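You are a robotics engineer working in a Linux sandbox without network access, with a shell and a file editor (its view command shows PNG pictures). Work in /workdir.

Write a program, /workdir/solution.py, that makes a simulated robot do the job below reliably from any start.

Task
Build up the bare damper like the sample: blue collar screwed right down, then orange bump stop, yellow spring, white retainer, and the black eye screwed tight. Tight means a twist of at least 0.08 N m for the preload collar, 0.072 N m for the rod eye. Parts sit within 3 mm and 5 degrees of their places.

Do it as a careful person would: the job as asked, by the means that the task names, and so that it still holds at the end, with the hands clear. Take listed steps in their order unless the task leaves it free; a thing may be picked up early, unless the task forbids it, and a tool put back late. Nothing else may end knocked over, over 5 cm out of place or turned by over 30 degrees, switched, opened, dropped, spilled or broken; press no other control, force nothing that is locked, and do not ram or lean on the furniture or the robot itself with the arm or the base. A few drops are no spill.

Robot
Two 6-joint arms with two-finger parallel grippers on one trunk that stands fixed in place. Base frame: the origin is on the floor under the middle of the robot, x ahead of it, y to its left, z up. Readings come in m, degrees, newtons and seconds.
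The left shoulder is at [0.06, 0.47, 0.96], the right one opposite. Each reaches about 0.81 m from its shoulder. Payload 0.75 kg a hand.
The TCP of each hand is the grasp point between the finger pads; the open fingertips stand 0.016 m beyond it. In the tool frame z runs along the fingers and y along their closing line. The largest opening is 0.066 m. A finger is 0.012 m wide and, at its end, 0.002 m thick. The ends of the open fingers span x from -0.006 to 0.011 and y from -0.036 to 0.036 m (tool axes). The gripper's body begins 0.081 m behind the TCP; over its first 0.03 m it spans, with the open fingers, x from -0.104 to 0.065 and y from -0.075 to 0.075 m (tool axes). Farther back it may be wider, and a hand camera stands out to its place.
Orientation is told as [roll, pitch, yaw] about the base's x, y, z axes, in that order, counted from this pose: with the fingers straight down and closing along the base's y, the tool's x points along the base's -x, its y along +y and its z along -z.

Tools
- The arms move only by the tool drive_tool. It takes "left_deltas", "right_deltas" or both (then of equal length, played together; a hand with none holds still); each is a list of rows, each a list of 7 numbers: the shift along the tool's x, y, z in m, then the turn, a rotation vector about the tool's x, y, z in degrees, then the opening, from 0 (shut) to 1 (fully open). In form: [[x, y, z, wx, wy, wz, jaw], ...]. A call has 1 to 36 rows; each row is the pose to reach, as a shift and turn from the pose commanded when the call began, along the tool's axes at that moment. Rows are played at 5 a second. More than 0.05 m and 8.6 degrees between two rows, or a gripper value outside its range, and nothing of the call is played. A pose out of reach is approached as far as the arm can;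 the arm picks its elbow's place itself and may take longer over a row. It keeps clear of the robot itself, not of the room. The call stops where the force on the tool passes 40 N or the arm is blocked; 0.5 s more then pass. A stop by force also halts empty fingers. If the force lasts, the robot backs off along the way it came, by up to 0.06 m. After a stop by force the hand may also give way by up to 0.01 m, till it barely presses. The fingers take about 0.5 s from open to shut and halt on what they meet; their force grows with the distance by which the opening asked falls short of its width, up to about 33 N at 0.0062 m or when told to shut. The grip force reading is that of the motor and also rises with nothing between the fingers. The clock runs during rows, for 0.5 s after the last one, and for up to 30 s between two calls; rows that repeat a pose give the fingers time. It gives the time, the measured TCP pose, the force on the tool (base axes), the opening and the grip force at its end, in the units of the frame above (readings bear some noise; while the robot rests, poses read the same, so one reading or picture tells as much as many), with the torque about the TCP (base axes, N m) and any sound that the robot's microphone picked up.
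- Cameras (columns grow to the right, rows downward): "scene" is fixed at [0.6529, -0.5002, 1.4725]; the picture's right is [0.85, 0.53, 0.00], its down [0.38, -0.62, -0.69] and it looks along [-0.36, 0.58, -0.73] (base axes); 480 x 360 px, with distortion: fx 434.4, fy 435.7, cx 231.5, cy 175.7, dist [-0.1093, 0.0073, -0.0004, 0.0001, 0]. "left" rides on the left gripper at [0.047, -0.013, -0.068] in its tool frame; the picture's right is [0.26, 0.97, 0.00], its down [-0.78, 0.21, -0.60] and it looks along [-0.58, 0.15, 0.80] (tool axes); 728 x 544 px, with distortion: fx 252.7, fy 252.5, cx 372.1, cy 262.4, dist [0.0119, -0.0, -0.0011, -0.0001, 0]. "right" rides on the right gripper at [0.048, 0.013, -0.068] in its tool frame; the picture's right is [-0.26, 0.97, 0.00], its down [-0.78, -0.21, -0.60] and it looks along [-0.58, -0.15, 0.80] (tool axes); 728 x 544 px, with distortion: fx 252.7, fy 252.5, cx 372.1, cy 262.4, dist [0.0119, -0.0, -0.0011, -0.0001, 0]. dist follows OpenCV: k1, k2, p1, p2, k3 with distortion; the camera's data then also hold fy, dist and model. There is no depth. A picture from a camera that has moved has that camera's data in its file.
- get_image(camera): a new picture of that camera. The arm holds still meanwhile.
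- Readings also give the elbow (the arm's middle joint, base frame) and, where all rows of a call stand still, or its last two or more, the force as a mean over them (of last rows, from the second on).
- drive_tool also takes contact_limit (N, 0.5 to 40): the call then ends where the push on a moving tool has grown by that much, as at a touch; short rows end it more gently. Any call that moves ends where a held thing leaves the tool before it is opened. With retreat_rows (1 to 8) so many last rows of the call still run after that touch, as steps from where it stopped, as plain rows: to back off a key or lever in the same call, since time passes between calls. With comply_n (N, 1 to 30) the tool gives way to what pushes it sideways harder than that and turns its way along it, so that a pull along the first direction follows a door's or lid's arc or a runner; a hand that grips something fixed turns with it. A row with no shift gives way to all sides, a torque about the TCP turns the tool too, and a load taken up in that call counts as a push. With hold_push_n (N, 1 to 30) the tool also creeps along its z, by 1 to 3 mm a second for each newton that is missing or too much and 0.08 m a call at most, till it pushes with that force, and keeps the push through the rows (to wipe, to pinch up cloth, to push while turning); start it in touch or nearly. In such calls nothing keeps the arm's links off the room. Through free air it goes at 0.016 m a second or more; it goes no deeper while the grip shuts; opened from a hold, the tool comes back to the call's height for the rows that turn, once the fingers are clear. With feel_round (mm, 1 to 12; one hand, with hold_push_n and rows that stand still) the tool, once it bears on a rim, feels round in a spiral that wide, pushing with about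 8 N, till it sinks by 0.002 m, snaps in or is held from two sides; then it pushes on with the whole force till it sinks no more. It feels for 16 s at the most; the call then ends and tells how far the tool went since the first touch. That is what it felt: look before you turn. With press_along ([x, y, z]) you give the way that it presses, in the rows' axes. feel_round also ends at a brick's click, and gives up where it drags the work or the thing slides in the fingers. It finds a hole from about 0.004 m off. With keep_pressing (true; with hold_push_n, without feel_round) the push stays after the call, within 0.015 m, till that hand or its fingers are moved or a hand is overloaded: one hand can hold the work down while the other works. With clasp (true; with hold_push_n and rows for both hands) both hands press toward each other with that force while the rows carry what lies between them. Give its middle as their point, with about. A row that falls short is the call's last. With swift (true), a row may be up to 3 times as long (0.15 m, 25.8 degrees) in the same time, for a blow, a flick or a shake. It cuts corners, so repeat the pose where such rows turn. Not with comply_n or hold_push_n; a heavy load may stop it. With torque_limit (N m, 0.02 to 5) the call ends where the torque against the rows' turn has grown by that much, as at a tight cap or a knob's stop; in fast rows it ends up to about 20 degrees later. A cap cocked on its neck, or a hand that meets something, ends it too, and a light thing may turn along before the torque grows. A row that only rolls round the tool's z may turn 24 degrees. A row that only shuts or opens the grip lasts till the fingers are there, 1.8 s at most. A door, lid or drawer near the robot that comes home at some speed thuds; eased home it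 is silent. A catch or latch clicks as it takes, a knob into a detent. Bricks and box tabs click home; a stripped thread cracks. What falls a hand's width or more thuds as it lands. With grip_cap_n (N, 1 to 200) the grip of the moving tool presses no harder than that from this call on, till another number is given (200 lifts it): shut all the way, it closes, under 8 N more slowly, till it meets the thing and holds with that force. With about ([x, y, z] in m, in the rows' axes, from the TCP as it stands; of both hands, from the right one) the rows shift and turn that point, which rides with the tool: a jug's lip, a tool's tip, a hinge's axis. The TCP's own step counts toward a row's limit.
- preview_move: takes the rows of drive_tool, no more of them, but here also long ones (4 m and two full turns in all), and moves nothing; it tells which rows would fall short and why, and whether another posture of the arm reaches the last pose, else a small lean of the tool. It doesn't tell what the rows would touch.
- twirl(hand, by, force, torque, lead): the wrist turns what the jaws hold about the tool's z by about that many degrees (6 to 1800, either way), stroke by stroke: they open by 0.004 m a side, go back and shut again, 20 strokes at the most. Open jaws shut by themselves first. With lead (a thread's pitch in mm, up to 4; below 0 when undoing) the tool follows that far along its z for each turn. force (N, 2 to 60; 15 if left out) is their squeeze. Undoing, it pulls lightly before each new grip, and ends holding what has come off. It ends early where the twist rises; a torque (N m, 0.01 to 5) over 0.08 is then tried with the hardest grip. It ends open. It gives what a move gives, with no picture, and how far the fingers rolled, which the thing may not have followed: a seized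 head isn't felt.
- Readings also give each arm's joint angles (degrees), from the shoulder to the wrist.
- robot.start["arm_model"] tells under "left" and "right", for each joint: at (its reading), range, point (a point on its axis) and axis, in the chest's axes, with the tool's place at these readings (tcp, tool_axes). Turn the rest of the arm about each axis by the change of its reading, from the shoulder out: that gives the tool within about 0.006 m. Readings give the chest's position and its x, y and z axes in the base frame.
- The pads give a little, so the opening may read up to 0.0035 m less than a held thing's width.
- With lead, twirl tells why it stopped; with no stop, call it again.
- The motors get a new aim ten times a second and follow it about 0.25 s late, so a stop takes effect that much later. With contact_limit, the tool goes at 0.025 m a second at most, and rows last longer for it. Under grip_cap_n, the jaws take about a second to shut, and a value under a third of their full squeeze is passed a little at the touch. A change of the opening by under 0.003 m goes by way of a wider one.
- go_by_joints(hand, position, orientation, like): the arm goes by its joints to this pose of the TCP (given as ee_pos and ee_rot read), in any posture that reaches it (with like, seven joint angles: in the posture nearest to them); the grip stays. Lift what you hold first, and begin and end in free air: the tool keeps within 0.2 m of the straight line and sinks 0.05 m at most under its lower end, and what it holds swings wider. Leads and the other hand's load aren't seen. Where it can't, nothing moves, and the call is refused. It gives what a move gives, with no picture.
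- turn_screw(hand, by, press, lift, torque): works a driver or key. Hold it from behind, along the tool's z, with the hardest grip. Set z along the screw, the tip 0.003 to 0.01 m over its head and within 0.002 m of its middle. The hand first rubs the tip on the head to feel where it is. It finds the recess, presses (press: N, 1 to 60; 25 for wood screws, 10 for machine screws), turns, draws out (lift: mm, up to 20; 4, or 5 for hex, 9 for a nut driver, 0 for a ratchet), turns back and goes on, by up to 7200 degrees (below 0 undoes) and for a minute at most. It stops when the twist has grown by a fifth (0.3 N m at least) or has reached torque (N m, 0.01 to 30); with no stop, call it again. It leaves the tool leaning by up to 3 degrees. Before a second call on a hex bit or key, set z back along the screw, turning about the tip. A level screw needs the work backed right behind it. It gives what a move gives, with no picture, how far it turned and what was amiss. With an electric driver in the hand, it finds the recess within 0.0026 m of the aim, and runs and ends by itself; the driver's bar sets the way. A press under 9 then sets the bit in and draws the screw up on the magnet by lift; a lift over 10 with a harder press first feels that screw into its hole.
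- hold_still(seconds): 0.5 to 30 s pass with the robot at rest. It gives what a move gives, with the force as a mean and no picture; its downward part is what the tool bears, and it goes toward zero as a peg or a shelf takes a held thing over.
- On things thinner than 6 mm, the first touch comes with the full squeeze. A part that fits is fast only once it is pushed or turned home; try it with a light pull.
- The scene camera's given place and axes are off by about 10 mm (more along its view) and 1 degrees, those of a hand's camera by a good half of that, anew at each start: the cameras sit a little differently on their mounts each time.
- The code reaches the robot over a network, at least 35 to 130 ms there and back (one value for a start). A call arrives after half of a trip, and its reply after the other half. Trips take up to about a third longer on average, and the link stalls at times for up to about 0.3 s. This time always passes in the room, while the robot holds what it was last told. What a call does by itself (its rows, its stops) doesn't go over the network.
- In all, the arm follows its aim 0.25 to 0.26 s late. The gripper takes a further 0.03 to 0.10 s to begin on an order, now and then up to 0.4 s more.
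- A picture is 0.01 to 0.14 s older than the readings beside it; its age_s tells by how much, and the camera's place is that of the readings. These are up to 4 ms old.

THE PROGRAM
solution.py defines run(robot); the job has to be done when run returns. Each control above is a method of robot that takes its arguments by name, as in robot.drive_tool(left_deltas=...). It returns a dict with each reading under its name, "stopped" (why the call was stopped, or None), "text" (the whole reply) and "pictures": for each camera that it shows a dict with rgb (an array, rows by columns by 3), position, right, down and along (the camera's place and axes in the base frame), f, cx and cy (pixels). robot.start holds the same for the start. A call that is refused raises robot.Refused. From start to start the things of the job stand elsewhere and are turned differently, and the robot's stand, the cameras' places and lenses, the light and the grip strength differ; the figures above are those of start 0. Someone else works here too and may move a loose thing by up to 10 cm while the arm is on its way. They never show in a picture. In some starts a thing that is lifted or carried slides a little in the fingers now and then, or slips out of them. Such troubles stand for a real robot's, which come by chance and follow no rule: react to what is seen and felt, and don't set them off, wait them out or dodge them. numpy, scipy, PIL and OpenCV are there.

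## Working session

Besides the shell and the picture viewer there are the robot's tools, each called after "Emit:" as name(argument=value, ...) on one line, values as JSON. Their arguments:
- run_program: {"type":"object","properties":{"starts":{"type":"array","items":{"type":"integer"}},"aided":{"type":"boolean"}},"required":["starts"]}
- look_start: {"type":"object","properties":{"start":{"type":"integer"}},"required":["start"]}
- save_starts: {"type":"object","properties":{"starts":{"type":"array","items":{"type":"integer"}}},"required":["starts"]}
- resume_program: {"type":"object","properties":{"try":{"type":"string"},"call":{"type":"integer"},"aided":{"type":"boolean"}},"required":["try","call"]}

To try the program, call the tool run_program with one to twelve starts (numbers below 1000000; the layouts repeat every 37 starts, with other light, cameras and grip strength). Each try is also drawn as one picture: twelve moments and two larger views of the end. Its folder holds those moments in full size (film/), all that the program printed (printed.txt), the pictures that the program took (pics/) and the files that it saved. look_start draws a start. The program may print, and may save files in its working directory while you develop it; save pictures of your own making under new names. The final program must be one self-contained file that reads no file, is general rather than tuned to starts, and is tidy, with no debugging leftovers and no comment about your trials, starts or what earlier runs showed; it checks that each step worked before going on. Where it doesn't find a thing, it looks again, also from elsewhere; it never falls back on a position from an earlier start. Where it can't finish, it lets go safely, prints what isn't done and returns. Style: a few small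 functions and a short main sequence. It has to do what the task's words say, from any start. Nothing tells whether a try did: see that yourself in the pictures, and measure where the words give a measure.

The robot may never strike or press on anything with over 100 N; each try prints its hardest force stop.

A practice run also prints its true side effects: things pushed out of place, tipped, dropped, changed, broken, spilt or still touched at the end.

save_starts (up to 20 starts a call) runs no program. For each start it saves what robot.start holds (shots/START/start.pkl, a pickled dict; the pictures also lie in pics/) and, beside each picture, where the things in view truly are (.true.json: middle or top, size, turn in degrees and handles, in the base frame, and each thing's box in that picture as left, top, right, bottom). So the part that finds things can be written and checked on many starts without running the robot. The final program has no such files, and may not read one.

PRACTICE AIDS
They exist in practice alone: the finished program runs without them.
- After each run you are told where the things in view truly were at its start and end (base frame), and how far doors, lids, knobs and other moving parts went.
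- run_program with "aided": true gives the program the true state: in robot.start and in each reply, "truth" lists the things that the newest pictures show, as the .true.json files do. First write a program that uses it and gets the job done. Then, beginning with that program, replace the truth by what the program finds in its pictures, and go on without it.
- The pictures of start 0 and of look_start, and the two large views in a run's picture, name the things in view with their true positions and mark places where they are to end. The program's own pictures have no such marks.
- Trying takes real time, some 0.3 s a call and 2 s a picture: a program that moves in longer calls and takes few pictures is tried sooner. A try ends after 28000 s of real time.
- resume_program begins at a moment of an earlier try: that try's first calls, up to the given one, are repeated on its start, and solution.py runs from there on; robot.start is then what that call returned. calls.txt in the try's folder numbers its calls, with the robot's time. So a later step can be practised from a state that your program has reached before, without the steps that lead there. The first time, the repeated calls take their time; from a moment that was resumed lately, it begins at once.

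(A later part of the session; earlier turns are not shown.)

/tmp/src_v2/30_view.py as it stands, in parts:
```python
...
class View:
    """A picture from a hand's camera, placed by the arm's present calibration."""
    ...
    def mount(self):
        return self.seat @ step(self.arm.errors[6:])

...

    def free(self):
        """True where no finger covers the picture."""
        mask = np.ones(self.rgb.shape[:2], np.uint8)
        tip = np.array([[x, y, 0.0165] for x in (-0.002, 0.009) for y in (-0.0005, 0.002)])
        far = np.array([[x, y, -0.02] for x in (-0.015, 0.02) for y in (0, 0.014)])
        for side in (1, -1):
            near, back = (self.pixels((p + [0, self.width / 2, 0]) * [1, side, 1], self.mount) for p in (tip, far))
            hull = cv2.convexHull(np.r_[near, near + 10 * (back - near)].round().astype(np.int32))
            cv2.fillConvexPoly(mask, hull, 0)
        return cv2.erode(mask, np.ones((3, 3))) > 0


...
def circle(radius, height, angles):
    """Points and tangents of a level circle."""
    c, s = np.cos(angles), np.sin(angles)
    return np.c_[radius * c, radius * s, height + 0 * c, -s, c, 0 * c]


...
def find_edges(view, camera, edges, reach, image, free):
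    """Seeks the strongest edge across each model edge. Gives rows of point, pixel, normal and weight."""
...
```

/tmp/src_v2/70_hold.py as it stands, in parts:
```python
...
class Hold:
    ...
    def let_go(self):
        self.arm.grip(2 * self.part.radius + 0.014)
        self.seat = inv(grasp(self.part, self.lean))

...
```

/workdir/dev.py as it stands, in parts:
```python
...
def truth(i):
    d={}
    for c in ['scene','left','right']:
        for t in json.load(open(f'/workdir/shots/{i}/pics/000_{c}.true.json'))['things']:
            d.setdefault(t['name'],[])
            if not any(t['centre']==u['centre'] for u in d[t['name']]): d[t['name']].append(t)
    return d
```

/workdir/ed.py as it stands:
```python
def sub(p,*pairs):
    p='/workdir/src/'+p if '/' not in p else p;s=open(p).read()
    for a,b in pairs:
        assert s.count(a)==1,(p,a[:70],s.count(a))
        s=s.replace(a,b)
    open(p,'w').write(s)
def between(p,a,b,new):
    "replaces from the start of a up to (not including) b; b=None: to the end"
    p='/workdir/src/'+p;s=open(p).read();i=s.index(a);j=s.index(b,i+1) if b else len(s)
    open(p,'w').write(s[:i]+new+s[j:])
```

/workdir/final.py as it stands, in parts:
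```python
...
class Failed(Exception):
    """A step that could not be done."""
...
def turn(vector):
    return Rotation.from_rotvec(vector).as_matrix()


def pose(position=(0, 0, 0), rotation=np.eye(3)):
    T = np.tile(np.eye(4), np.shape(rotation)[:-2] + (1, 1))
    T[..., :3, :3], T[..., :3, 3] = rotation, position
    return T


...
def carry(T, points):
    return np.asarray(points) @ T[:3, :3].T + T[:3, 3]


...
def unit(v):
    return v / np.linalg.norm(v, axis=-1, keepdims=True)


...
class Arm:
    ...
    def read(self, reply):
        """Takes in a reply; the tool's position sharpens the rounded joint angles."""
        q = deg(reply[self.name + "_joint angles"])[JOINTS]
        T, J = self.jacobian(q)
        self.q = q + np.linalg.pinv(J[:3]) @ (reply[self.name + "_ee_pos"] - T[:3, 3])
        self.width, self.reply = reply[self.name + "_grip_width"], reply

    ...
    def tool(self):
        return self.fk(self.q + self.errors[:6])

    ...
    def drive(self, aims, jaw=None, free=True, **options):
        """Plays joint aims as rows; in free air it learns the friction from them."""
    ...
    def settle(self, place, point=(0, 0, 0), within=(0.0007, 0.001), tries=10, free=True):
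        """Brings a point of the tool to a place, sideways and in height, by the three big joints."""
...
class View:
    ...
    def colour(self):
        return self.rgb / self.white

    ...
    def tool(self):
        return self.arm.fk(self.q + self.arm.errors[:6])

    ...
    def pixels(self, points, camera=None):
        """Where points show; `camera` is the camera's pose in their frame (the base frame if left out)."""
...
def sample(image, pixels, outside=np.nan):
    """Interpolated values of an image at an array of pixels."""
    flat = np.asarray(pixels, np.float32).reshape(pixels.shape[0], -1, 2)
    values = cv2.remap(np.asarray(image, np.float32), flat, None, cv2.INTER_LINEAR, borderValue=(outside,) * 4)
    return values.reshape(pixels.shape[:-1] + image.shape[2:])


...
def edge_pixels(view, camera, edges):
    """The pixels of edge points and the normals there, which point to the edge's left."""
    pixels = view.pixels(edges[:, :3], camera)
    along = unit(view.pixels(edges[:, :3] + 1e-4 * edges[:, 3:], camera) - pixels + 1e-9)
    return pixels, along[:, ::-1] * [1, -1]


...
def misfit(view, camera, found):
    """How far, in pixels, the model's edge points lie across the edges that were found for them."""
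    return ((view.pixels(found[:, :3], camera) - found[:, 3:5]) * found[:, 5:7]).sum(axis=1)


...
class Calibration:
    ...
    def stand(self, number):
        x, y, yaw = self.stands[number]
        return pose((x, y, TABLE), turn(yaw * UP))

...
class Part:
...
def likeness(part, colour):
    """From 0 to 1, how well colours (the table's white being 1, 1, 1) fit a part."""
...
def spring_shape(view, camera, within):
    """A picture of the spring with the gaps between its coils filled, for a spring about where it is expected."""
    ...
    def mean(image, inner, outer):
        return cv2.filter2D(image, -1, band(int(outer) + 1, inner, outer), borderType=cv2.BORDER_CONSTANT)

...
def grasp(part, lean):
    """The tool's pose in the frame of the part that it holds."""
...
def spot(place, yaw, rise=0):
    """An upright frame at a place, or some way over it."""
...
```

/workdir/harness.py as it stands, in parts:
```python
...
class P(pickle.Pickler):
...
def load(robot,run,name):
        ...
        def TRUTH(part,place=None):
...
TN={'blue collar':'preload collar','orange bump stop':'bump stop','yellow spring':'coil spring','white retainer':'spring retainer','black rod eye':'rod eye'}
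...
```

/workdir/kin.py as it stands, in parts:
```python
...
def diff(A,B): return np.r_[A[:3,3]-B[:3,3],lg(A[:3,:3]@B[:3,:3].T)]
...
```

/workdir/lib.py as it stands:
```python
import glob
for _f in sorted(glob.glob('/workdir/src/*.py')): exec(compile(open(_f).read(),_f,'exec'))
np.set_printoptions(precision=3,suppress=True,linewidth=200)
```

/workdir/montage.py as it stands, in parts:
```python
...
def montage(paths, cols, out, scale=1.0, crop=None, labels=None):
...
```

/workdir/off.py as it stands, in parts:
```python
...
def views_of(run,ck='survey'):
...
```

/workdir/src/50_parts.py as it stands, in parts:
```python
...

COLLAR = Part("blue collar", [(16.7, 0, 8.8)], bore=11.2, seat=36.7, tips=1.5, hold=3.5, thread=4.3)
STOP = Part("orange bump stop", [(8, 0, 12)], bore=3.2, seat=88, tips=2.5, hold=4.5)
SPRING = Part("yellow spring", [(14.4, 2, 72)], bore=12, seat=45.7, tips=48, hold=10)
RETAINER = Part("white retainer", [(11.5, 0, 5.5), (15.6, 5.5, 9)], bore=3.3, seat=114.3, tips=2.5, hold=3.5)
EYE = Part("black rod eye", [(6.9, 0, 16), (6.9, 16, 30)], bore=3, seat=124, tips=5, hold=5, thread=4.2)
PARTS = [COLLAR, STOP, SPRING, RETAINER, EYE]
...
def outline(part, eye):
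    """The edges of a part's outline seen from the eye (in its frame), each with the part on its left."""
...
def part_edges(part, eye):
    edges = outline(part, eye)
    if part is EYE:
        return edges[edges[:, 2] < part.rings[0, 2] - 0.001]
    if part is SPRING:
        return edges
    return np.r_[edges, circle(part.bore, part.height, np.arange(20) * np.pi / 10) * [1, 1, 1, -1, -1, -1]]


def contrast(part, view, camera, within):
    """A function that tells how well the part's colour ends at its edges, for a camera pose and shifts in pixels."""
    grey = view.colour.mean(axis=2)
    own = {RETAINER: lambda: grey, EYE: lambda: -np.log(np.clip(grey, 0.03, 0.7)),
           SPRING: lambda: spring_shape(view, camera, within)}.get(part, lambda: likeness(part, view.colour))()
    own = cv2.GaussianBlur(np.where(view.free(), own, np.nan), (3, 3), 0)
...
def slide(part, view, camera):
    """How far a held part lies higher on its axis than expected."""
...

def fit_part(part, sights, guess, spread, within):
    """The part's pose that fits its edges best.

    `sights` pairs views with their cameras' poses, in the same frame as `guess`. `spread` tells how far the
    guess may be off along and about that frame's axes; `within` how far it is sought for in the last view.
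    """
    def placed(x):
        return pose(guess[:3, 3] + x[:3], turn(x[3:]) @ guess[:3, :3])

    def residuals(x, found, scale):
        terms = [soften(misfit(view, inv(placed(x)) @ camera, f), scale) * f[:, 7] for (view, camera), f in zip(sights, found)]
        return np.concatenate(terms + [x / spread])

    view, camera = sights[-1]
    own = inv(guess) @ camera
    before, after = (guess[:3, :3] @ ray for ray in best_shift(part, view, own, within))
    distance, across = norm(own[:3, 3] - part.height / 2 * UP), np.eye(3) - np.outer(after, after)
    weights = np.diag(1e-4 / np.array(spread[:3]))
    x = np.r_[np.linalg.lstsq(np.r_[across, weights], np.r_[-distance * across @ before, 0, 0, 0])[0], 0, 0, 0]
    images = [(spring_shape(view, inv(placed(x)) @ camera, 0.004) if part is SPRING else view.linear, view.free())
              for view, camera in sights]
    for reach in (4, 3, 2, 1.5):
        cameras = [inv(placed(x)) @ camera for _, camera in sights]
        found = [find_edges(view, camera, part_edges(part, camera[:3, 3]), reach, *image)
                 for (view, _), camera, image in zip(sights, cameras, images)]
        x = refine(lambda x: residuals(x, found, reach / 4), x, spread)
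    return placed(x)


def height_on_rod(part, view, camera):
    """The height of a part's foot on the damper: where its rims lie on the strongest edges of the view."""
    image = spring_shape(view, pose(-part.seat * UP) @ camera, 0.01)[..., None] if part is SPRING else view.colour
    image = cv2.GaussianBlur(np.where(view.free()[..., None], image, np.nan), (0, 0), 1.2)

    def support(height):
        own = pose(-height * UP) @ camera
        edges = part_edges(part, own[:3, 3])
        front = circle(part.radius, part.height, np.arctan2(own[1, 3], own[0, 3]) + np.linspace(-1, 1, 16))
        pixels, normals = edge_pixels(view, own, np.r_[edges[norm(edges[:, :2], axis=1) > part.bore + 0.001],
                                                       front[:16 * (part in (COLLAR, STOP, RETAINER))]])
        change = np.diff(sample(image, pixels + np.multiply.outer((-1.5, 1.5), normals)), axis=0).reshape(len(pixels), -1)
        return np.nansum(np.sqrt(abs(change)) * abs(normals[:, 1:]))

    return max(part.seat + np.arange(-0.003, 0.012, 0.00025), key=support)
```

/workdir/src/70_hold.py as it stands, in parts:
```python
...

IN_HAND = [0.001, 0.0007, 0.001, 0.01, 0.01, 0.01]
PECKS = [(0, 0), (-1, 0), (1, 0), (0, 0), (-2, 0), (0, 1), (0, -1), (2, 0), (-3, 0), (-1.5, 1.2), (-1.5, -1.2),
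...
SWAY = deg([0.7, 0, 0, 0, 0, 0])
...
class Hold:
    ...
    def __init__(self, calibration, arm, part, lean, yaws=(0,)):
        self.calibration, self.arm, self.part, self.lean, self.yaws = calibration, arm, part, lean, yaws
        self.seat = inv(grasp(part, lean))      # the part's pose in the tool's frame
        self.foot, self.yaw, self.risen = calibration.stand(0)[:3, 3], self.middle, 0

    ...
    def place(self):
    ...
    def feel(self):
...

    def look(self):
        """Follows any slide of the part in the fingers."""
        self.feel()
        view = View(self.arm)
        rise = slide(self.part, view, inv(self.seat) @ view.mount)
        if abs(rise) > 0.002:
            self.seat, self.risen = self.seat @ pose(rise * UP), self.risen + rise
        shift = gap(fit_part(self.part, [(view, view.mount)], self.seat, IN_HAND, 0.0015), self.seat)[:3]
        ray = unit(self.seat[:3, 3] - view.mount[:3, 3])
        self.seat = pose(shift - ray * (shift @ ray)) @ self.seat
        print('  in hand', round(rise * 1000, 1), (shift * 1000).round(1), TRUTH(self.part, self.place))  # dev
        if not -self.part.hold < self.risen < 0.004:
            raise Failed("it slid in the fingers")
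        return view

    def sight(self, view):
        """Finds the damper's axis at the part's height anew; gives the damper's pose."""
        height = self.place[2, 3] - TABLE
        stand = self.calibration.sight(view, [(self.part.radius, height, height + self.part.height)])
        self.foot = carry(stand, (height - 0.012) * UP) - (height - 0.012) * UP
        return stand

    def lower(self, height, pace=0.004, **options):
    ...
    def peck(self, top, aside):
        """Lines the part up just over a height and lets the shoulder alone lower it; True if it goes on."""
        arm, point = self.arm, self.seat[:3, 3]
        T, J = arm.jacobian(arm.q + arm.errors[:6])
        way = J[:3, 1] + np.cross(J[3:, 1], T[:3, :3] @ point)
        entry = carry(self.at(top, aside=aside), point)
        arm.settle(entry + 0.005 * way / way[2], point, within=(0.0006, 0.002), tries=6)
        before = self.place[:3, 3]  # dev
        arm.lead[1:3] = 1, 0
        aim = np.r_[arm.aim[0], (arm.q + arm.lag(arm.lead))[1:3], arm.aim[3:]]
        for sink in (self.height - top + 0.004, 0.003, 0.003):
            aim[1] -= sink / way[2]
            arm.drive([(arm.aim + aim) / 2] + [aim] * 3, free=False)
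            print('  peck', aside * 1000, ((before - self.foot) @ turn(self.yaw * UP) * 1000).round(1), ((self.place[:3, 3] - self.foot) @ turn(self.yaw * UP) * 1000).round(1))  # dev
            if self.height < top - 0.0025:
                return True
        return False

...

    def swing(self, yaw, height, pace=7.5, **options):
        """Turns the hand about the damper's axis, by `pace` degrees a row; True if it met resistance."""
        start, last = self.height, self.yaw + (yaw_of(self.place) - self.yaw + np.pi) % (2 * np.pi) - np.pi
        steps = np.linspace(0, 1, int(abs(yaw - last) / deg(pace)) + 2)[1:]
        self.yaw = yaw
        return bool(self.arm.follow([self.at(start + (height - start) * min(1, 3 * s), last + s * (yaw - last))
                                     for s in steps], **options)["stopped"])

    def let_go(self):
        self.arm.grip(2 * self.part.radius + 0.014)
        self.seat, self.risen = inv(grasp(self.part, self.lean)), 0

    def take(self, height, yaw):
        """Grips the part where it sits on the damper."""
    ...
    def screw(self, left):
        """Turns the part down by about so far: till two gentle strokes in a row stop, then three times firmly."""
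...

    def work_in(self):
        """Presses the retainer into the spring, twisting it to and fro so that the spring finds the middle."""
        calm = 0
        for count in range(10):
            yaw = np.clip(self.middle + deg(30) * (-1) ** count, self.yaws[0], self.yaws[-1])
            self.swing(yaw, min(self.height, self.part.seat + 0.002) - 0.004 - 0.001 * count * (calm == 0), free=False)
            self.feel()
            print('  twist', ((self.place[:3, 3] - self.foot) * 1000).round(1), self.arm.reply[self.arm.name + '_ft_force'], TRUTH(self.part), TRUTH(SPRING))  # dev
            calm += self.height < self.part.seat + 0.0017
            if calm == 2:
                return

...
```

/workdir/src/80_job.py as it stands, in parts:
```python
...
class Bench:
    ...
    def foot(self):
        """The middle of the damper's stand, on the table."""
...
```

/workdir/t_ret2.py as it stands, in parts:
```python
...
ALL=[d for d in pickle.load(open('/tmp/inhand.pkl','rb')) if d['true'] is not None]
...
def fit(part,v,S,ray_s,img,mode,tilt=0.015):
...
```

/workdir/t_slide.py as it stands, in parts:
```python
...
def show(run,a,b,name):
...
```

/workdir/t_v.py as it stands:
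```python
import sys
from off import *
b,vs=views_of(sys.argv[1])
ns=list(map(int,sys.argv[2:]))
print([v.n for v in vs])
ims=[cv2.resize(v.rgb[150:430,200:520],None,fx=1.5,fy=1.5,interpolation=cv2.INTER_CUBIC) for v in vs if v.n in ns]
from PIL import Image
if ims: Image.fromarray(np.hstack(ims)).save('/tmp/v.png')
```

```bash
cd /workdir; cat > t_ret3.py <<'E'
from t_ret2 import *
import t_ret2
# free-shape fit: mean radial / height residuals at the true depth
for part,scan in((RETAINER,[(15.6,5.5,9),(15.8,5.5,9),(16,5.5,9),(15.8,5,9),(15.8,6,9),(15.8,5.5,9.5)]),(COLLAR,[(16.7,0,8.8),(16.8,0,8.8),(16.8,0,9),(16.8,0,8.5),(16.8,0,8)]),(STOP,[(8,0,12),(7.9,0,12),(7.9,0,11.7),(8,0,12.3)])):
    D=[d for d in ALL if d['part']==part.name]
    for ring in scan:
        part.rings[-1]=np.array(ring)/1000;part.height=part.rings[-1,2]
        for label,im in(('lin',lambda v:v.linear),('col',lambda v:v.colour.astype(np.float32))):
            E=[];res=[]
            for d in D:
                v=d['view'];S,found=fit(part,v,d['after'],0.0015,im(v),0)
                R=d['true'][:3,:3];h=part.height/2*UP
                E.append((carry(S,h)-carry(d['true'],h))@R*1000);res.append(np.median(abs(misfit(v,inv(S)@v.mount,found))))
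            E=np.array(E);print(part.name,ring,label,E.mean(0).round(2),E.std(0).round(2),np.mean(res).round(3))
E
python t_ret3.py
```

```text
white retainer (15.6, 5.5, 9) lin [-0.97  0.06 -0.22] [0.63 0.62 0.43] 0.245
white retainer (15.6, 5.5, 9) col [-0.9  -0.   -0.23] [0.62 0.61 0.41] 0.27
white retainer (15.8, 5.5, 9) lin [-0.24 -0.05 -0.73] [0.66 0.64 0.44] 0.23
white retainer (15.8, 5.5, 9) col [-0.13 -0.11 -0.76] [0.65 0.63 0.38] 0.26
white retainer (16, 5.5, 9) lin [ 0.48 -0.15 -1.22] [0.7  0.67 0.47] 0.223
white retainer (16, 5.5, 9) col [ 0.67 -0.23 -1.3 ] [0.69 0.64 0.36] 0.259
white retainer (15.8, 5, 9) lin [ 0.22 -0.13 -1.01] [0.66 0.73 0.53] 0.26
white retainer (15.8, 5, 9) col [ 0.2  -0.18 -0.95] [0.67 0.65 0.39] 0.276
white retainer (15.8, 6, 9) lin [-0.68  0.03 -0.45] [1.14 0.79 0.77] 0.253
white retainer (15.8, 6, 9) col [-0.42 -0.05 -0.58] [0.96 0.72 0.59] 0.277
white retainer (15.8, 5.5, 9.5) lin [ 0.24 -0.15 -1.51] [0.63 0.72 0.49] 0.269
white retainer (15.8, 5.5, 9.5) col [ 0.2  -0.18 -1.45] [0.67 0.64 0.39] 0.282
blue collar (16.7, 0, 8.8) lin [-0.46  0.07 -0.16] [0.4  0.33 0.4 ] 0.356
blue collar (16.7, 0, 8.8) col [-0.14 -0.01 -0.45] [0.45 0.39 0.39] 0.406
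blue collar (16.8, 0, 8.8) lin [-0.09  0.03 -0.45] [0.38 0.35 0.37] 0.35
blue collar (16.8, 0, 8.8) col [ 0.24 -0.07 -0.73] [0.46 0.42 0.39] 0.415
blue collar (16.8, 0, 9) lin [ 0.09  0.   -0.74] [0.45 0.37 0.42] 0.376
blue collar (16.8, 0, 9) col [ 0.4  -0.08 -1.01] [0.48 0.45 0.39] 0.42
blue collar (16.8, 0, 8.5) lin [-0.32  0.07 -0.04] [0.35 0.35 0.32] 0.331
blue collar (16.8, 0, 8.5) col [-0.03 -0.04 -0.29] [0.47 0.36 0.44] 0.385
blue collar (16.8, 0, 8) lin [-0.77  0.17  0.64] [0.37 0.34 0.36] 0.367
blue collar (16.8, 0, 8) col [-0.47  0.03  0.44] [0.48 0.32 0.41] 0.361
orange bump stop (8, 0, 12) lin [ 0.31 -0.09 -0.63] [1.04 0.41 0.58] 0.162
orange bump stop (8, 0, 12) col [ 0.7  -0.17 -0.9 ] [0.57 0.41 0.48] 0.141
orange bump stop (7.9, 0, 12) lin [ 0.06 -0.03 -0.45] [0.78 0.4  0.58] 0.126
orange bump stop (7.9, 0, 12) col [ 0.28 -0.15 -0.63] [0.56 0.42 0.47] 0.147
orange bump stop (7.9, 0, 11.7) lin [-0.7   0.01  0.28] [0.86 0.47 0.71] 0.144
orange bump stop (7.9, 0, 11.7) col [-0.53 -0.1   0.15] [0.63 0.49 0.56] 0.156
orange bump stop (8, 0, 12.3) lin [ 1.04 -0.13 -1.35] [1.09 0.42 0.59] 0.175
orange bump stop (8, 0, 12.3) col [ 1.49 -0.22 -1.68] [0.57 0.42 0.47] 0.162
```

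```bash
cd /workdir; cp -r src /tmp/src_v3; cat ed.py; cat > /tmp/e1.py <<'E'
import sys;sys.path.insert(0,'/workdir')
from ed import *
sub('src/30_view.py',
('''    def free(self):
        """True where no finger covers the picture."""''','''    def free(self, held=False):
        """True where no finger covers the picture, or could cover a thing that is held."""'''),
('''        for side in (1, -1):
            near, back = (self''','''        for side in (1, -1):
            if held and side * self.mount[1, 3] < self.width / 2:
                continue
            near, back = (self'''))
sub('src/50_parts.py',
('[(16.7, 0, 8.8)]','[(16.8, 0, 8.6)]'),('[(8, 0, 12)]','[(7.9, 0, 12)]'),
('(15.6, 5.5, 9)], bore=3.3, seat=114.3, tips=2.5, hold=3.5','(15.8, 5.5, 9)], bore=3.3, seat=114.3, tips=1.5, hold=4'),
('''    return np.r_[edges, circle(part.bore, part.height, np.arange(20) * np.pi / 10) * [1, 1, 1, -1, -1, -1]]
''','''    return np.r_[edges, circle(part.bore, part.height, np.arange(20) * np.pi / 10) * [1, 1, 1, -1, -1, -1]]


def all_edges(part, eye):
    """The same with the near rim of a flat top, which lies within the outline."""
    rim = circle(part.radius, part.height, np.arctan2(eye[1], eye[0]) + np.linspace(-1.2, 1.2, 18))
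    return part_edges(part, eye) if part in (SPRING, EYE) else np.r_[part_edges(part, eye), rim]
'''),
('def fit_part(part, sights, guess, spread, within):','def fit_part(part, sights, guess, spread, within, held=False):'),
('if part is SPRING else view.linear, view.free())','if part is SPRING else view.linear, view.free(held))'),
('found = [find_edges(view, camera, part_edges(part','found = [find_edges(view, camera, all_edges(part'),
)
E
python /tmp/e1.py; cat > t_look.py <<'E'
from off import *
import harness,lib
from harness import getpart
ALL=[d for d in pickle.load(open('/tmp/inhand.pkl','rb')) if d['true'] is not None]
def look(part,view,seat,proj,spread,held):
    rise=slide(part,view,inv(seat)@view.mount)
    guess=seat@pose(rise*(abs(rise)>0.002)*UP);guess[1,3]=0
    shift=gap(fit_part(part,[(view,view.mount)],guess,spread,0.0015,held),guess)[:3]
    if proj:
        ray=unit(guess[:3,3]-view.mount[:3,3]);shift-=ray*(shift@ray)
    return pose(shift)@guess
lin=View.linear
for part in PARTS:
    D=[d for d in ALL if d['part']==part.name]
    for proj,sp,held,img in [(0,[.0015,.0005,.0015],1,'lin'),(0,[.0015,.0005,.0015],1,'col'),(0,[.001,.0003,.001],1,'col'),(1,[.001,.0003,.001],1,'col'),(1,[.001,.0003,.001],0,'lin')]:
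        View.linear=lin if img=='lin' else property(lambda s:s.colour.astype(np.float32))
        E=[]
        for d in D:
            S=look(part,d['view'],d['before'],proj,sp+[.01]*3,held);R=d['true'][:3,:3];h=part.height/2*UP
            E.append((carry(S,h)-carry(d['true'],h))@R*1000)
        E=np.array(E);print(part.name,proj,sp,held,img,E.mean(0).round(2),E.std(0).round(2),abs(E).max(0).round(1))
E
python t_look.py
```

```text
def sub(p,*pairs):
    p='/workdir/src/'+p if '/' not in p else p;s=open(p).read()
    for a,b in pairs:
        assert s.count(a)==1,(p,a[:70],s.count(a))
        s=s.replace(a,b)
    open(p,'w').write(s)
def between(p,a,b,new):
    "replaces from the start of a up to (not including) b; b=None: to the end"
    p='/workdir/src/'+p;s=open(p).read();i=s.index(a);j=s.index(b,i+1) if b else len(s)
    open(p,'w').write(s[:i]+new+s[j:])
blue collar 0 [0.0015, 0.0005, 0.0015] 1 lin [-0.24  0.06 -0.17] [0.42 0.34 0.43] [1.4 0.6 1.5]
blue collar 0 [0.0015, 0.0005, 0.0015] 1 col [ 0.06 -0.02 -0.45] [0.46 0.36 0.4 ] [1.1 0.6 1.1]
blue collar 0 [0.001, 0.0003, 0.001] 1 col [ 0.07 -0.02 -0.45] [0.47 0.38 0.41] [1.1 0.7 1.4]
blue collar 1 [0.001, 0.0003, 0.001] 1 col [ 0.16 -0.03 -0.51] [0.83 0.41 0.61] [2.1 0.8 1.8]
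blue collar 1 [0.001, 0.0003, 0.001] 0 lin [ 0.19  0.01 -0.5 ] [0.83 0.38 0.61] [2.2 0.7 1.8]
orange bump stop 0 [0.0015, 0.0005, 0.0015] 1 lin [ 0.08 -0.1  -0.48] [0.71 0.44 0.56] [1.7 0.9 2.1]
orange bump stop 0 [0.0015, 0.0005, 0.0015] 1 col [ 0.3  -0.18 -0.65] [0.57 0.43 0.48] [1.3 0.8 1.5]
orange bump stop 0 [0.001, 0.0003, 0.001] 1 col [ 0.31 -0.18 -0.66] [0.56 0.44 0.48] [1.3 0.8 1.9]
orange bump stop 1 [0.001, 0.0003, 0.001] 1 col [ 0.04 -0.08 -0.44] [0.85 0.43 0.76] [2.2 0.9 2.2]
orange bump stop 1 [0.001, 0.0003, 0.001] 0 lin [ 0.04 -0.12 -0.44] [0.88 0.42 0.76] [2.3 0.9 2.3]
yellow spring 0 [0.0015, 0.0005, 0.0015] 1 lin [-0.35 -0.06  0.08] [0.84 0.58 1.02] [2.  1.6 2.6]
yellow spring 0 [0.0015, 0.0005, 0.0015] 1 col [-0.35 -0.06  0.08] [0.84 0.58 1.02] [2.  1.6 2.6]
yellow spring 0 [0.001, 0.0003, 0.001] 1 col [-0.33 -0.06  0.07] [0.84 0.56 1.03] [2.  1.5 2.3]
yellow spring 1 [0.001, 0.0003, 0.001] 1 col [-0.33 -0.05  0.07] [1.01 0.59 1.29] [3.8 1.6 5.3]
yellow spring 1 [0.001, 0.0003, 0.001] 0 lin [-0.33 -0.01  0.08] [1.01 0.55 1.29] [3.8 1.4 5.2]
white retainer 0 [0.0015, 0.0005, 0.0015] 1 lin [ 0.16 -0.15 -0.95] [1.08 0.78 0.7 ] [3.3 1.9 2.7]
white retainer 0 [0.0015, 0.0005, 0.0015] 1 col [ 0.22 -0.19 -0.93] [0.95 0.71 0.5 ] [3.4 1.7 2.2]
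white retainer 0 [0.001, 0.0003, 0.001] 1 col [ 0.2  -0.2  -0.93] [0.93 0.73 0.52] [3.3 1.8 2.3]
white retainer 1 [0.001, 0.0003, 0.001] 1 col [-0.33 -0.15 -0.54] [1.43 0.88 1.31] [2.6 2.1 3.1]
white retainer 1 [0.001, 0.0003, 0.001] 0 lin [-0.34 -0.08 -0.57] [1.48 0.85 1.26] [2.7 1.9 3.1]
black rod eye 0 [0.0015, 0.0005, 0.0015] 1 lin [-0.38  0.3  -0.21] [0.47 0.65 0.88] [1.4 1.5 2.9]
black rod eye 0 [0.0015, 0.0005, 0.0015] 1 col [ 0.04  0.22 -0.39] [0.53 0.67 0.92] [1.1 1.4 3.1]
black rod eye 0 [0.001, 0.0003, 0.001] 1 col [-0.1   0.25 -0.28] [0.45 0.67 0.88] [1.  1.4 3.2]
black rod eye 1 [0.001, 0.0003, 0.001] 1 col [-0.13  0.27 -0.26] [0.53 0.66 0.87] [1.  1.4 3. ]
black rod eye 1 [0.001, 0.0003, 0.001] 0 lin [-0.22  0.27 -0.36] [0.53 0.63 0.87] [1.1 1.4 3.1]
```

```bash
cd /workdir; cat > t_look2.py <<'E'
exec(open('t_look.py').read().split('for part in PARTS')[0])
View.linear=property(lambda s:s.colour.astype(np.float32))
part=RETAINER;D=[d for d in ALL if d['part']==part.name]
for plug in [(11.5,0,5.5),(11,0,5.5),(10.5,0,5.5),(11.5,.5,5.5),(11.5,1,5.5),(9,0,5.5)]:
    part.rings[0]=np.array(plug)/1000;E=[]
    for d in D:
        S=look(part,d['view'],d['before'],0,[.0012,.0003,.0012]+[.01]*3,1);R=d['true'][:3,:3];h=part.height/2*UP
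        E.append((carry(S,h)-carry(d['true'],h))@R*1000)
    E=np.array(E);print(plug,E.mean(0).round(2),E.std(0).round(2),E[:,0].round(1))
part.rings[0]=np.array((11.5,0,5.5))/1000
ims=[]
for i in (0,4,7,12,15,17):
    d=D[i];v=d['view'];S=fit_part(part,[(v,v.mount)],look(part,v,d['before'],0,[.0012,.0003,.0012]+[.01]*3,1),[.0012,.0003,.0012]+[.02]*3,.001,1);cam=inv(S)@v.mount
    P=v.pixels(all_edges(part,cam[:3,3])[:,:3],cam);c=P.mean(0).astype(int)
    ims.append(show(v,[P],sc=5,box=(c[0]-62,c[1]-45,c[0]+62,c[1]+45)))
montage(ims,3,'/tmp/v.png')
E
python t_look2.py
```

```text
(11.5, 0, 5.5) [ 0.23 -0.2  -0.94] [0.94 0.72 0.49] [ 1.1  0.9  0.6  0.2 -0.9 -0.5 -0.   3.3 -0.2 -0.2 -1.   0.6 -0.4  0.2  0.6 -0.6  0.2 -0.6  0.8]
(11, 0, 5.5) [ 0.08 -0.16 -0.86] [0.68 0.62 0.34] [ 0.3  0.1 -0.2  0.4 -0.7 -0.3  0.4  2.2  0.1 -0.3 -0.9  0.7 -0.5  0.   0.6 -0.6  0.1 -0.5  0.7]
(10.5, 0, 5.5) [-0.35 -0.08 -0.63] [0.6  0.65 0.4 ] [ 0.2 -0.1 -0.5 -0.3 -1.1 -0.6 -0.6  1.6 -0.5 -0.3 -1.3 -0.  -0.8 -0.3  0.  -0.9 -0.1 -0.9 -0.1]
(11.5, 0.5, 5.5) [ 0.06 -0.16 -0.86] [0.62 0.63 0.35] [ 0.4  0.1 -0.2  0.3 -0.7 -0.3  0.3  1.8  0.1 -0.4 -0.9  0.8 -0.4  0.   0.6 -0.7  0.2 -0.5  0.7]
(11.5, 1, 5.5) [-0.37 -0.07 -0.64] [0.45 0.64 0.4 ] [ 0.1 -0.1 -0.5 -0.3 -1.  -0.5 -0.6  0.6 -0.4 -0.3 -1.3 -0.  -0.8 -0.3  0.1 -0.9 -0.1 -0.8 -0. ]
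(9, 0, 5.5) [-0.15 -0.12 -0.75] [0.61 0.67 0.42] [ 0.5  0.3 -0.1 -0.1 -1.  -0.5 -0.2  1.5 -0.1 -0.3 -1.2  0.3 -0.6 -0.1  0.3 -0.9  0.1 -0.7  0.3]
```

View /tmp/v.png

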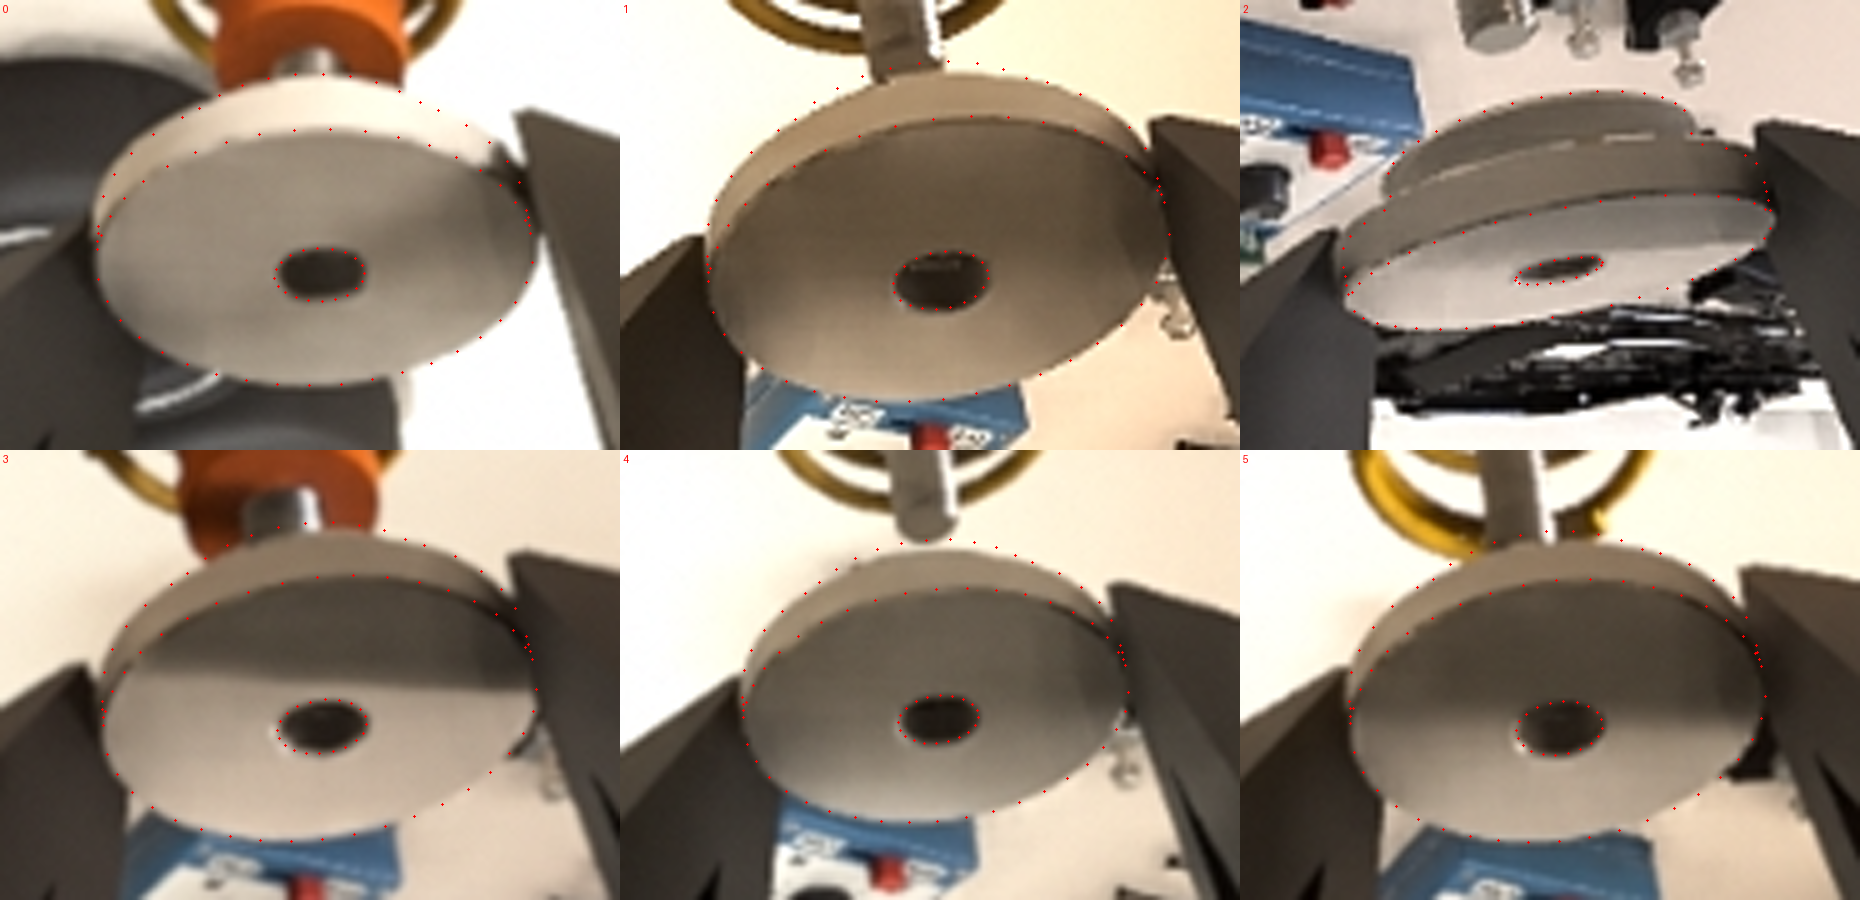

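```bash
cd /workdir; cat > /tmp/e2.py <<'E'
import sys;sys.path.insert(0,'/workdir')
from ed import *
sub('src/50_parts.py',
('[(11.5, 0, 5.5), (15.8','[(11.5, 1, 5.5), (15.8'),
('if part is SPRING else view.linear, view.free(held))','if part is SPRING else view.colour, view.free(held))'))
between('70_hold.py','IN_HAND = ','SWAY =','''IN_HAND = [0.0012, 0.0003, 0.0012, 0.01, 0.01, 0.01]
SPOTS = np.mgrid[-5:5.1:0.25, -4:4.1:0.25].reshape(2, -1).T / 1000     # away from the camera, and across
SHOULDER = 0.118                                # where the rod's thread ends
''')
between('70_hold.py','    def look(self):','    def sight(self','''    def look(self):
        """Follows any slide of the part in the fingers."""
        self.feel()
        view = View(self.arm)
        rise = slide(self.part, view, inv(self.seat) @ view.mount)
        before = self.seat[:3, 3].copy()  # dev
        self.seat = self.seat @ pose(rise * (abs(rise) > 0.002) * UP)
        self.seat[1, 3] = 0
        self.seat[:3, 3] = fit_part(self.part, [(view, view.mount)], self.seat, IN_HAND, 0.0015, held=True)[:3, 3]
        risen = (grasp(self.part, self.lean) @ self.seat)[2, 3]
        print('  in hand', round(rise * 1000, 1), ((self.seat[:3, 3] - before) @ self.seat[:3, :3] * 1000).round(1), round(risen * 1000, 1), TRUTH(self.part, self.place))  # dev
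        if abs(risen) > max(self.part.hold, 0.0045):
            raise Failed("it slid in the fingers")
        return view

''')
between('70_hold.py','        for sink in (self.height - top','    def swing(self','''        sink = self.height - top + 0.004
        for count in range(6):
            height, aim[1], sink = self.height, aim[1] - sink / way[2], 0.003
            arm.drive([(arm.aim + aim) / 2] + [aim] * 3, free=False)
            print('  peck', (aside * 1000).round(1), ((before - self.foot) @ turn(self.yaw * UP) * 1000).round(1), ((self.place[:3, 3] - self.foot) @ turn(self.yaw * UP) * 1000).round(1))  # dev
            if self.height < top - 0.0025:
                return True
            if count >= 2 and height - self.height < 0.0003:
                break
        return False

    def caught(self):
        """True if the rod keeps the part from following the arm from side to side; then that is where it is."""
        self.lower(ROD[2] - 0.007, free=False)
        aim, places = self.arm.aim, []
        for way in (1, -1, 0):
            self.arm.drive([aim + way * SWAY] * 3, free=False)
            places.append(self.place[:3, 3])
        print('  sway', (norm((places[0] - places[1])[:2]) * 1000).round(1), ((np.mean(places, axis=0) - self.foot) @ turn(self.yaw * UP) * 1000).round(1), TRUTH(self.part))  # dev
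        if norm((places[0] - places[1])[:2]) > 0.55 * SWAY[0] * norm((self.foot - self.arm.points[1])[:2]):
            return False
        self.seat[:3, 3] += (self.foot - np.mean(places, axis=0)) * [1, 1, 0] @ self.arm.tool[:3, :3]
        return True

    def slip_over(self, top):
        """Brings the part's hole over what ends at that height, each time trying the likeliest spot that is left."""
        odds, drift = np.exp(-0.5 * norm(SPOTS / (0.0016, 0.0012), axis=1) ** 2), np.zeros(2)
        for count in range(16):
            self.lower(top + 0.011, free=count == 0)
            if count % 2 == 0:
                self.sight(self.look())
            aside = SPOTS[odds.argmax()]
            if self.peck(top, aside - drift) and (top < ROD[2] or self.caught()):
                return
            landed = carry(inv(spot(self.foot, self.yaw)), self.place[:3, 3])[:2]
            odds *= 1 - 0.75 * np.exp(-(norm(SPOTS - landed, axis=1) / 0.001) ** 4)
            drift += np.clip(landed - aside, -0.002, 0.002) / 2
        raise Failed("it does not go on")

''')
sub('src/70_hold.py',
('self.foot, self.yaw, self.risen = calibration.stand(0)[:3, 3], self.middle, 0','self.foot, self.yaw = calibration.stand(0)[:3, 3], self.middle'),
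('self.seat, self.risen = inv(grasp(self.part, self.lean)), 0','self.seat = inv(grasp(self.part, self.lean))'))
between('70_hold.py','    def work_in(self',None,'''    def work_past(self, height, times):
        """Presses the part down to a height, twisting it to and fro so that it comes off any edge that it hangs on."""
        for count in range(10):
            yaw = np.clip(self.middle + deg(30) * (-1) ** count, self.yaws[0], self.yaws[-1])
            extra = 0.001 * count * (self.height > height)
            self.swing(yaw, min(self.height, height) - 0.004 - extra, free=False)
            self.feel()
            print('  twist', ((self.place[:3, 3] - self.foot) * 1000).round(1), self.arm.reply[self.arm.name + '_ft_force'], TRUTH(self.part), TRUTH(SPRING))  # dev
            times -= self.height < height
            if not times:
                return True
        return False

    def lead_down(self, height):
        """Leads the part from a height on the damper down to its seat."""
        part = self.part
        if part is RETAINER:
            self.work_past(part.seat + 0.0017, 2)
            return
        if part is STOP and self.height > SHOULDER - 0.004 and not self.work_past(SHOULDER - 0.004, 1):
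            return
        if part is SPRING:
            self.lower(part.seat + 0.009, free=False)
            self.sight(self.look())
            self.arm.settle(self.foot + (part.seat + 0.004) * UP, self.seat[:3, 3], (0.0006, 0.003), 5, free=False)
        self.lower(min(self.height, part.seat + part.thread) - 0.001, free=False)
        print('  down', ((self.place[:3, 3] - self.foot) * 1000).round(1), TRUTH(part))  # dev
        if part.thread:
            self.screw(min(height - part.seat, part.thread))

    def seen_height(self):
        view = View(self.arm)
        return height_on_rod(self.part, view, inv(self.sight(view)) @ view.camera)

    def work_home(self, height):
        """Brings the part down from a height, lets go, and sees that it sits on its seat."""
        for _ in range(4):
            self.lead_down(height)
            felt = self.height - (0 if self.part is RETAINER else 0.004)
            self.let_go()
            height = max(self.seen_height(), felt)
            print('  seen', round((height - self.part.seat) * 1000, 1), round((felt - self.part.seat) * 1000, 1), TRUTH(self.part))  # dev
            if height < self.part.seat + 0.002:
                return
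            self.take(height, self.middle)
        raise Failed("it does not come down to its seat")
''')
E
python /tmp/e2.py; cat t_rod.py
```

```text
from t_hand import *
def profile(part,view,camera,shifts,within=0.01):
    own = view.colour.mean(axis=2) if part is RETAINER else likeness(part, view.colour)
    own = spring_shape(view, camera, within) if part is SPRING else own
    own = cv2.GaussianBlur(np.where(view.free(), own, np.nan), (3, 3), 0)
    def support(height):
        c = pose(-height * UP) @ camera
        edges = part_edges(part, c[:3, 3])
        pixels, normals = edge_pixels(view, c, edges)
        contrast = np.nan_to_num(np.diff(sample(own, pixels + np.multiply.outer((-2, 2), normals)), axis=0))[0]
        if part is RETAINER:
            contrast = np.clip(contrast, -0.03, np.where(norm(edges[:, :2], axis=1) < 0.005, 0.5, 0.05))
        return contrast@abs(normals[:,1])
    return np.array([support(h) for h in shifts])
if __name__=='__main__':
  res={p:[] for p in PARTS};S=np.arange(-0.003,0.012,0.00025)
  for f in sorted(glob.glob('runs/025_*/ck_survey.pkl')):
    run=f.split('/')[1];b,vs=views_of(run)
    for v in vs:
        for k,p in enumerate(PARTS):
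            t=v.truth.get(harness.TN[p.name])
            if t and abs(v.width-2*p.radius-0.014)<0.001 and norm(v.tool[:2,3]-b.foot[:2])<0.015 and norm(t['centre'][:2]-b.foot[:2])<0.015 and abs(v.tool[2,3]-TABLE-p.seat-grasp(p,25)[2,3])<0.012:
                b.calibration.covers[0]=[(q.radius,q.seat,q.seat+q.height) for q in PARTS[:k]]
                cam=inv(b.calibration.sight(v,[(p.radius,p.seat,p.seat+p.height)]))@v.camera
                P=profile(p,v,pose(-p.seat*UP)@cam,S)
                res[p].append('%.1f/%.1f(%.1f)'%(1000*S[P.argmax()],1000*(height_on_rod(p,v,cam)-p.seat),1000*(t['centre'][2]-TABLE-p.seat-(0.037 if p is SPRING else p.height/2))))
  for p in PARTS: print(p.name,' '.join(res[p]))
  b,vs=views_of('025_start4');v=[v for v in vs if v.n==183][0];print(v.white,v.rgb[150,338:344],v.rgb[160:164,370])
```

```bash
cd /workdir; cat > t_rod2.py <<'E'
from off import *
import harness,glob,lib
def hor(part,view,camera,mode,hi):
    image = spring_shape(view, pose(-part.seat * UP) @ camera, 0.01)[..., None] if part is SPRING else view.colour if mode==0 else np.dstack([view.colour,likeness(part,view.colour)]) if mode==1 else likeness(part,view.colour)[...,None]
    image = cv2.GaussianBlur(np.where(view.free()[..., None], image, np.nan), (0, 0), 1.2)
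    def support(height):
        own = pose(-height * UP) @ camera
        edges = all_edges(part, own[:3, 3])
        pixels, normals = edge_pixels(view, own, edges[norm(edges[:, :2], axis=1) > part.bore + 0.001])
        change = np.diff(sample(image, pixels + np.multiply.outer((-1.5, 1.5), normals)), axis=0).reshape(len(pixels), -1)
        return np.nansum(np.sqrt(abs(change)) * abs(normals[:, 1:]))
    return max(np.arange(part.seat-0.003, hi, 0.00025), key=support)
res={p:[] for p in PARTS}
for f in sorted(glob.glob('runs/02[56]_*/ck_survey.pkl')):
    run=f.split('/')[1];b,vs=views_of(run)
    for v in vs:
        for k,p in enumerate(PARTS):
            t=v.truth.get(harness.TN[p.name])
            if t and v.width>2*p.radius+0.012 and v.width<2*p.radius+0.022 and norm(v.tool[:2,3]-b.foot[:2])<0.015 and norm(t['centre'][:2]-b.foot[:2])<0.015 and abs(v.tool[2,3]-TABLE-p.seat-grasp(p,25)[2,3])<(0.035 if p is STOP else .014) and all(v.truth.get(harness.TN[q.name],{'centre':[0,0,0]})['centre'][2]<.79 for q in PARTS[k+1:]):
                b.calibration.covers[0]=[(q.radius,q.seat,q.seat+q.height) for q in PARTS[:k]]
                cam=inv(b.calibration.sight(v,[(p.radius,p.seat,p.seat+p.height)]))@v.camera
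                tr=t['centre'][2]-TABLE-(0.037 if p is SPRING else p.height/2)
                hi=0.131 if p is STOP else p.seat+0.012
                res[p].append([1000*(x-tr) for x in (height_on_rod(p,v,cam),hor(p,v,cam,0,hi),hor(p,v,cam,1,hi),hor(p,v,cam,2,hi))]+[1000*(tr-p.seat)])
for p in PARTS:
    print(p.name)
    for r in np.array(res[p]).T: print('   ',' '.join('%5.1f'%x for x in r))
E
python t_rod2.py
```

```text
blue collar
     -0.0  -1.3  -0.0  -1.0  -0.8  -1.3  -1.5  -0.3  -0.8  -0.0  -0.3  -1.3  -0.0   0.2  -1.0  -0.5  -1.5  -1.5  -0.5
     -0.0  -1.3  -0.0  -1.0  -0.8  -1.3  -1.5  -0.3  -0.8  -0.0  -0.3  -1.3  -0.0   0.2  -1.0  -0.5  -1.5  -1.5  -0.5
     -0.3  -1.3  -0.3  -1.3  -1.0  -1.5  -1.5  -0.8  -0.8  -0.3  -0.3  -1.5  -0.5  -0.0  -1.0  -0.8  -1.5  -1.5  -0.8
     -1.3  -2.0  -1.8  -2.3  -1.5  -1.8  -2.8  -1.3  -2.0  -1.3  -1.3  -2.0  -1.0  -0.3  -2.0  -1.5  -2.3  -2.3  -1.5
      0.0   1.0   0.0   1.0   1.0   4.0   1.0   4.0   2.0   0.0   0.0   1.0   0.0   0.0   0.0   0.0   1.0   1.0   1.0
orange bump stop
    -30.2  -1.0  -0.5  -0.7  -1.0  -0.7  -0.7  -0.5  -1.0  -0.7  -0.2 -30.2  -0.7  -0.7  -0.7 -20.7 -31.0 -21.5  -0.7  -0.7  -0.7
      0.3  -1.0  -0.5  33.8  -1.0  -0.7  -0.7  -0.2  31.8  -0.7  33.0   0.0  -0.7  -0.7  -0.7  -0.2  -0.7  -0.5  -0.7  -0.7  -0.7
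      0.3  -1.0  -0.5  -0.7  -1.0  -0.7  -0.7  -0.2  -1.0  -1.0  -0.5   0.0  -0.7  -0.7  -0.7  -0.2  -0.7  -0.5  -0.7  -1.0  -0.7
      0.3  -1.2  -0.5  -0.7  -1.2  -0.7  -0.7  -0.2  -1.0  -1.0  -0.5   0.0  -0.7  -1.0  -1.0  -0.2  -0.7  -0.5  -1.0  -1.0  -1.0
     30.0  -0.0  -0.0  -0.0  -0.0  -0.0  -0.0  -0.0  -0.0  -0.0  -0.0  30.0  -0.0  -0.0  -0.0  30.0  30.0  30.0  -0.0  -0.0  -0.0
yellow spring
     -1.3   0.5  -0.5  -0.3  -0.0  -0.0  -0.3  -2.0   0.2  -0.3  -0.5  -0.8  -1.0   0.7   0.5
     -1.3   0.5  -0.5  -0.3  -0.0  -0.0  -0.3  -2.0   0.2  -0.3  -0.5  -0.8  -1.0   0.7   0.5
     -1.3   0.5  -0.5  -0.3  -0.0  -0.0  -0.3  -2.0   0.2  -0.3  -0.5  -0.8  -1.0   0.7   0.5
     -1.3   0.5  -0.5  -0.3  -0.0  -0.0  -0.3  -2.0   0.2  -0.3  -0.5  -0.8  -1.0   0.7   0.5
      0.3   0.3   0.3   0.3   1.3   0.3   0.3   0.3   0.3   0.3   0.3   0.3   0.3   0.3   0.3
white retainer
     -0.2   0.1  -1.2  -0.9  -1.2  -0.9  -1.4  -1.4  -0.2  -4.2  -0.4  -1.2  -0.9   0.1
     -0.4   0.1  -1.2  -1.4  -1.2  -0.9  -1.4  -1.4  -0.2  -4.2  -0.4  -1.2  -0.9   0.1
     -0.4   0.1  -1.2  -1.4  -1.2  -0.9  -1.4  -1.4  -0.2  -4.2  -0.4  -1.2  -0.9   0.3
     -0.4   0.1  -1.2  -1.4  -1.2  -4.2  -1.2  -1.2  -0.2  -4.2  -0.2  -0.9  -0.9   0.6
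      0.2   0.2   1.2   1.2   2.2   1.2   1.2   0.2   0.2   1.2   0.2   1.2   1.2   0.2
black rod eye
     -0.8  -0.8   0.5  -1.3  -1.0  -0.8  -0.5  -0.0  -1.0  -0.5  -1.5   0.7
     -0.8  -0.8   0.5  -1.3  -1.0  -0.8  -0.5  -0.0  -1.0  -0.5  -1.5   0.7
     -0.8  -0.8   0.5  -1.5  -1.0  -0.8  -0.8  -0.3  -1.0  -0.5  -1.5   0.7
     -3.0   9.0  -3.0  -3.0   7.5  11.0  -3.0  -1.3  12.0  -0.8  -2.3  -3.0
      0.0   0.0   0.0   0.0   0.0   0.0   0.0   0.0   0.0   0.0   0.0   0.0
```

```bash
cd /workdir; cat > /tmp/e3.py <<'E'
import sys;sys.path.insert(0,'/workdir')
from ed import *
between('50_parts.py','def height_on_rod',None,'''def height_on_rod(part, view, camera):
    """The height of a part's foot on the damper: where its rims lie on the strongest edges of the view."""
    if part is SPRING:
        image = spring_shape(view, pose(-part.seat * UP) @ camera, 0.01)[..., None]
    else:
        image = np.dstack([view.colour, likeness(part, view.colour)])
    image = cv2.GaussianBlur(np.where(view.free()[..., None], image, np.nan), (0, 0), 1.2)

    def support(height):
        own = pose(-height * UP) @ camera
        edges = all_edges(part, own[:3, 3])
        pixels, normals = edge_pixels(view, own, edges[norm(edges[:, :2], axis=1) > part.bore + 0.001])
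        change = np.diff(sample(image, pixels + np.multiply.outer((-1.5, 1.5), normals)), axis=0)
        return np.nansum(np.sqrt(abs(change.reshape(len(pixels), -1))) * abs(normals[:, 1:]))

    return max(np.arange(part.seat - 0.003, ROD[2] if part is STOP else part.seat + 0.012, 0.00025), key=support)
''')
E
python /tmp/e3.py; python - <<'E'
import glob,re,numpy as np,collections
S=collections.defaultdict(list);P=collections.defaultdict(list)
for f in glob.glob('/workdir/runs/02[4-6]_*/dbg.txt'):
    part=None
    for l in open(f):
        m=re.match(r'  stock (.*) ([\d.]+) E\[(.*?)\]',l)
        if m: S[m[1],np.linalg.norm(np.array(m[3].split(),float)[:2])<15].append(float(m[2]))
        m=re.match(r'(.*) plan ',l)
        if m: part=m[1]
        m=re.match(r'  place \[(.*?)\] E\[(.*?)\]',l)
        if m:
            v=list(map(float,m[1].split()));P[part,np.linalg.norm(np.array(m[2].split(),float)[:2])<15,len(v)].append(v[-1])
for k in sorted(S): print(k,len(S[k]),np.sort(S[k])[:6] if k[1] else np.sort(S[k])[-6:])
for k in sorted(P): print(k,len(P[k]),np.sort(P[k])[:5] if k[1] else np.sort(P[k])[-5:])
E
python t_v.py 026_start14 241 243 >/dev/null; grep -n "get_image" runs/026_start14/calls.txt | sed -n '38,46p' | cut -c1-80
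```

```text
('black rod eye', np.False_) 5 [0.21 0.23 0.26 0.27 0.27]
('black rod eye', np.True_) 39 [0.48 0.49 0.65 0.68 0.69 0.7 ]
('blue collar', np.False_) 1 [0.02]
('blue collar', np.True_) 18 [0.65 0.85 0.87 0.88 0.9  0.9 ]
('orange bump stop', np.False_) 4 [0.27 0.31 0.31 0.33]
('orange bump stop', np.True_) 21 [0.73 0.98 0.98 0.99 0.99 0.99]
('white retainer', np.True_) 37 [0.63 0.67 0.68 0.71 0.73 0.78]
('yellow spring', np.True_) 29 [0.58 0.64 0.66 0.73 0.73 0.76]
206:206 416.6 s get_image
208:208 419.5 s get_image
210:210 421.6 s get_image
216:216 429.0 s get_image
224:224 440.5 s get_image
237:237 458.7 s get_image
242:242 471.3 s get_image
244:244 474.5 s get_image
248:248 487.2 s get_imageTraceback (most recent call last):
  File "<stdin>", line 14, in <module>
TypeError: '<' not supported between instances of 'str' and 'NoneType'
```

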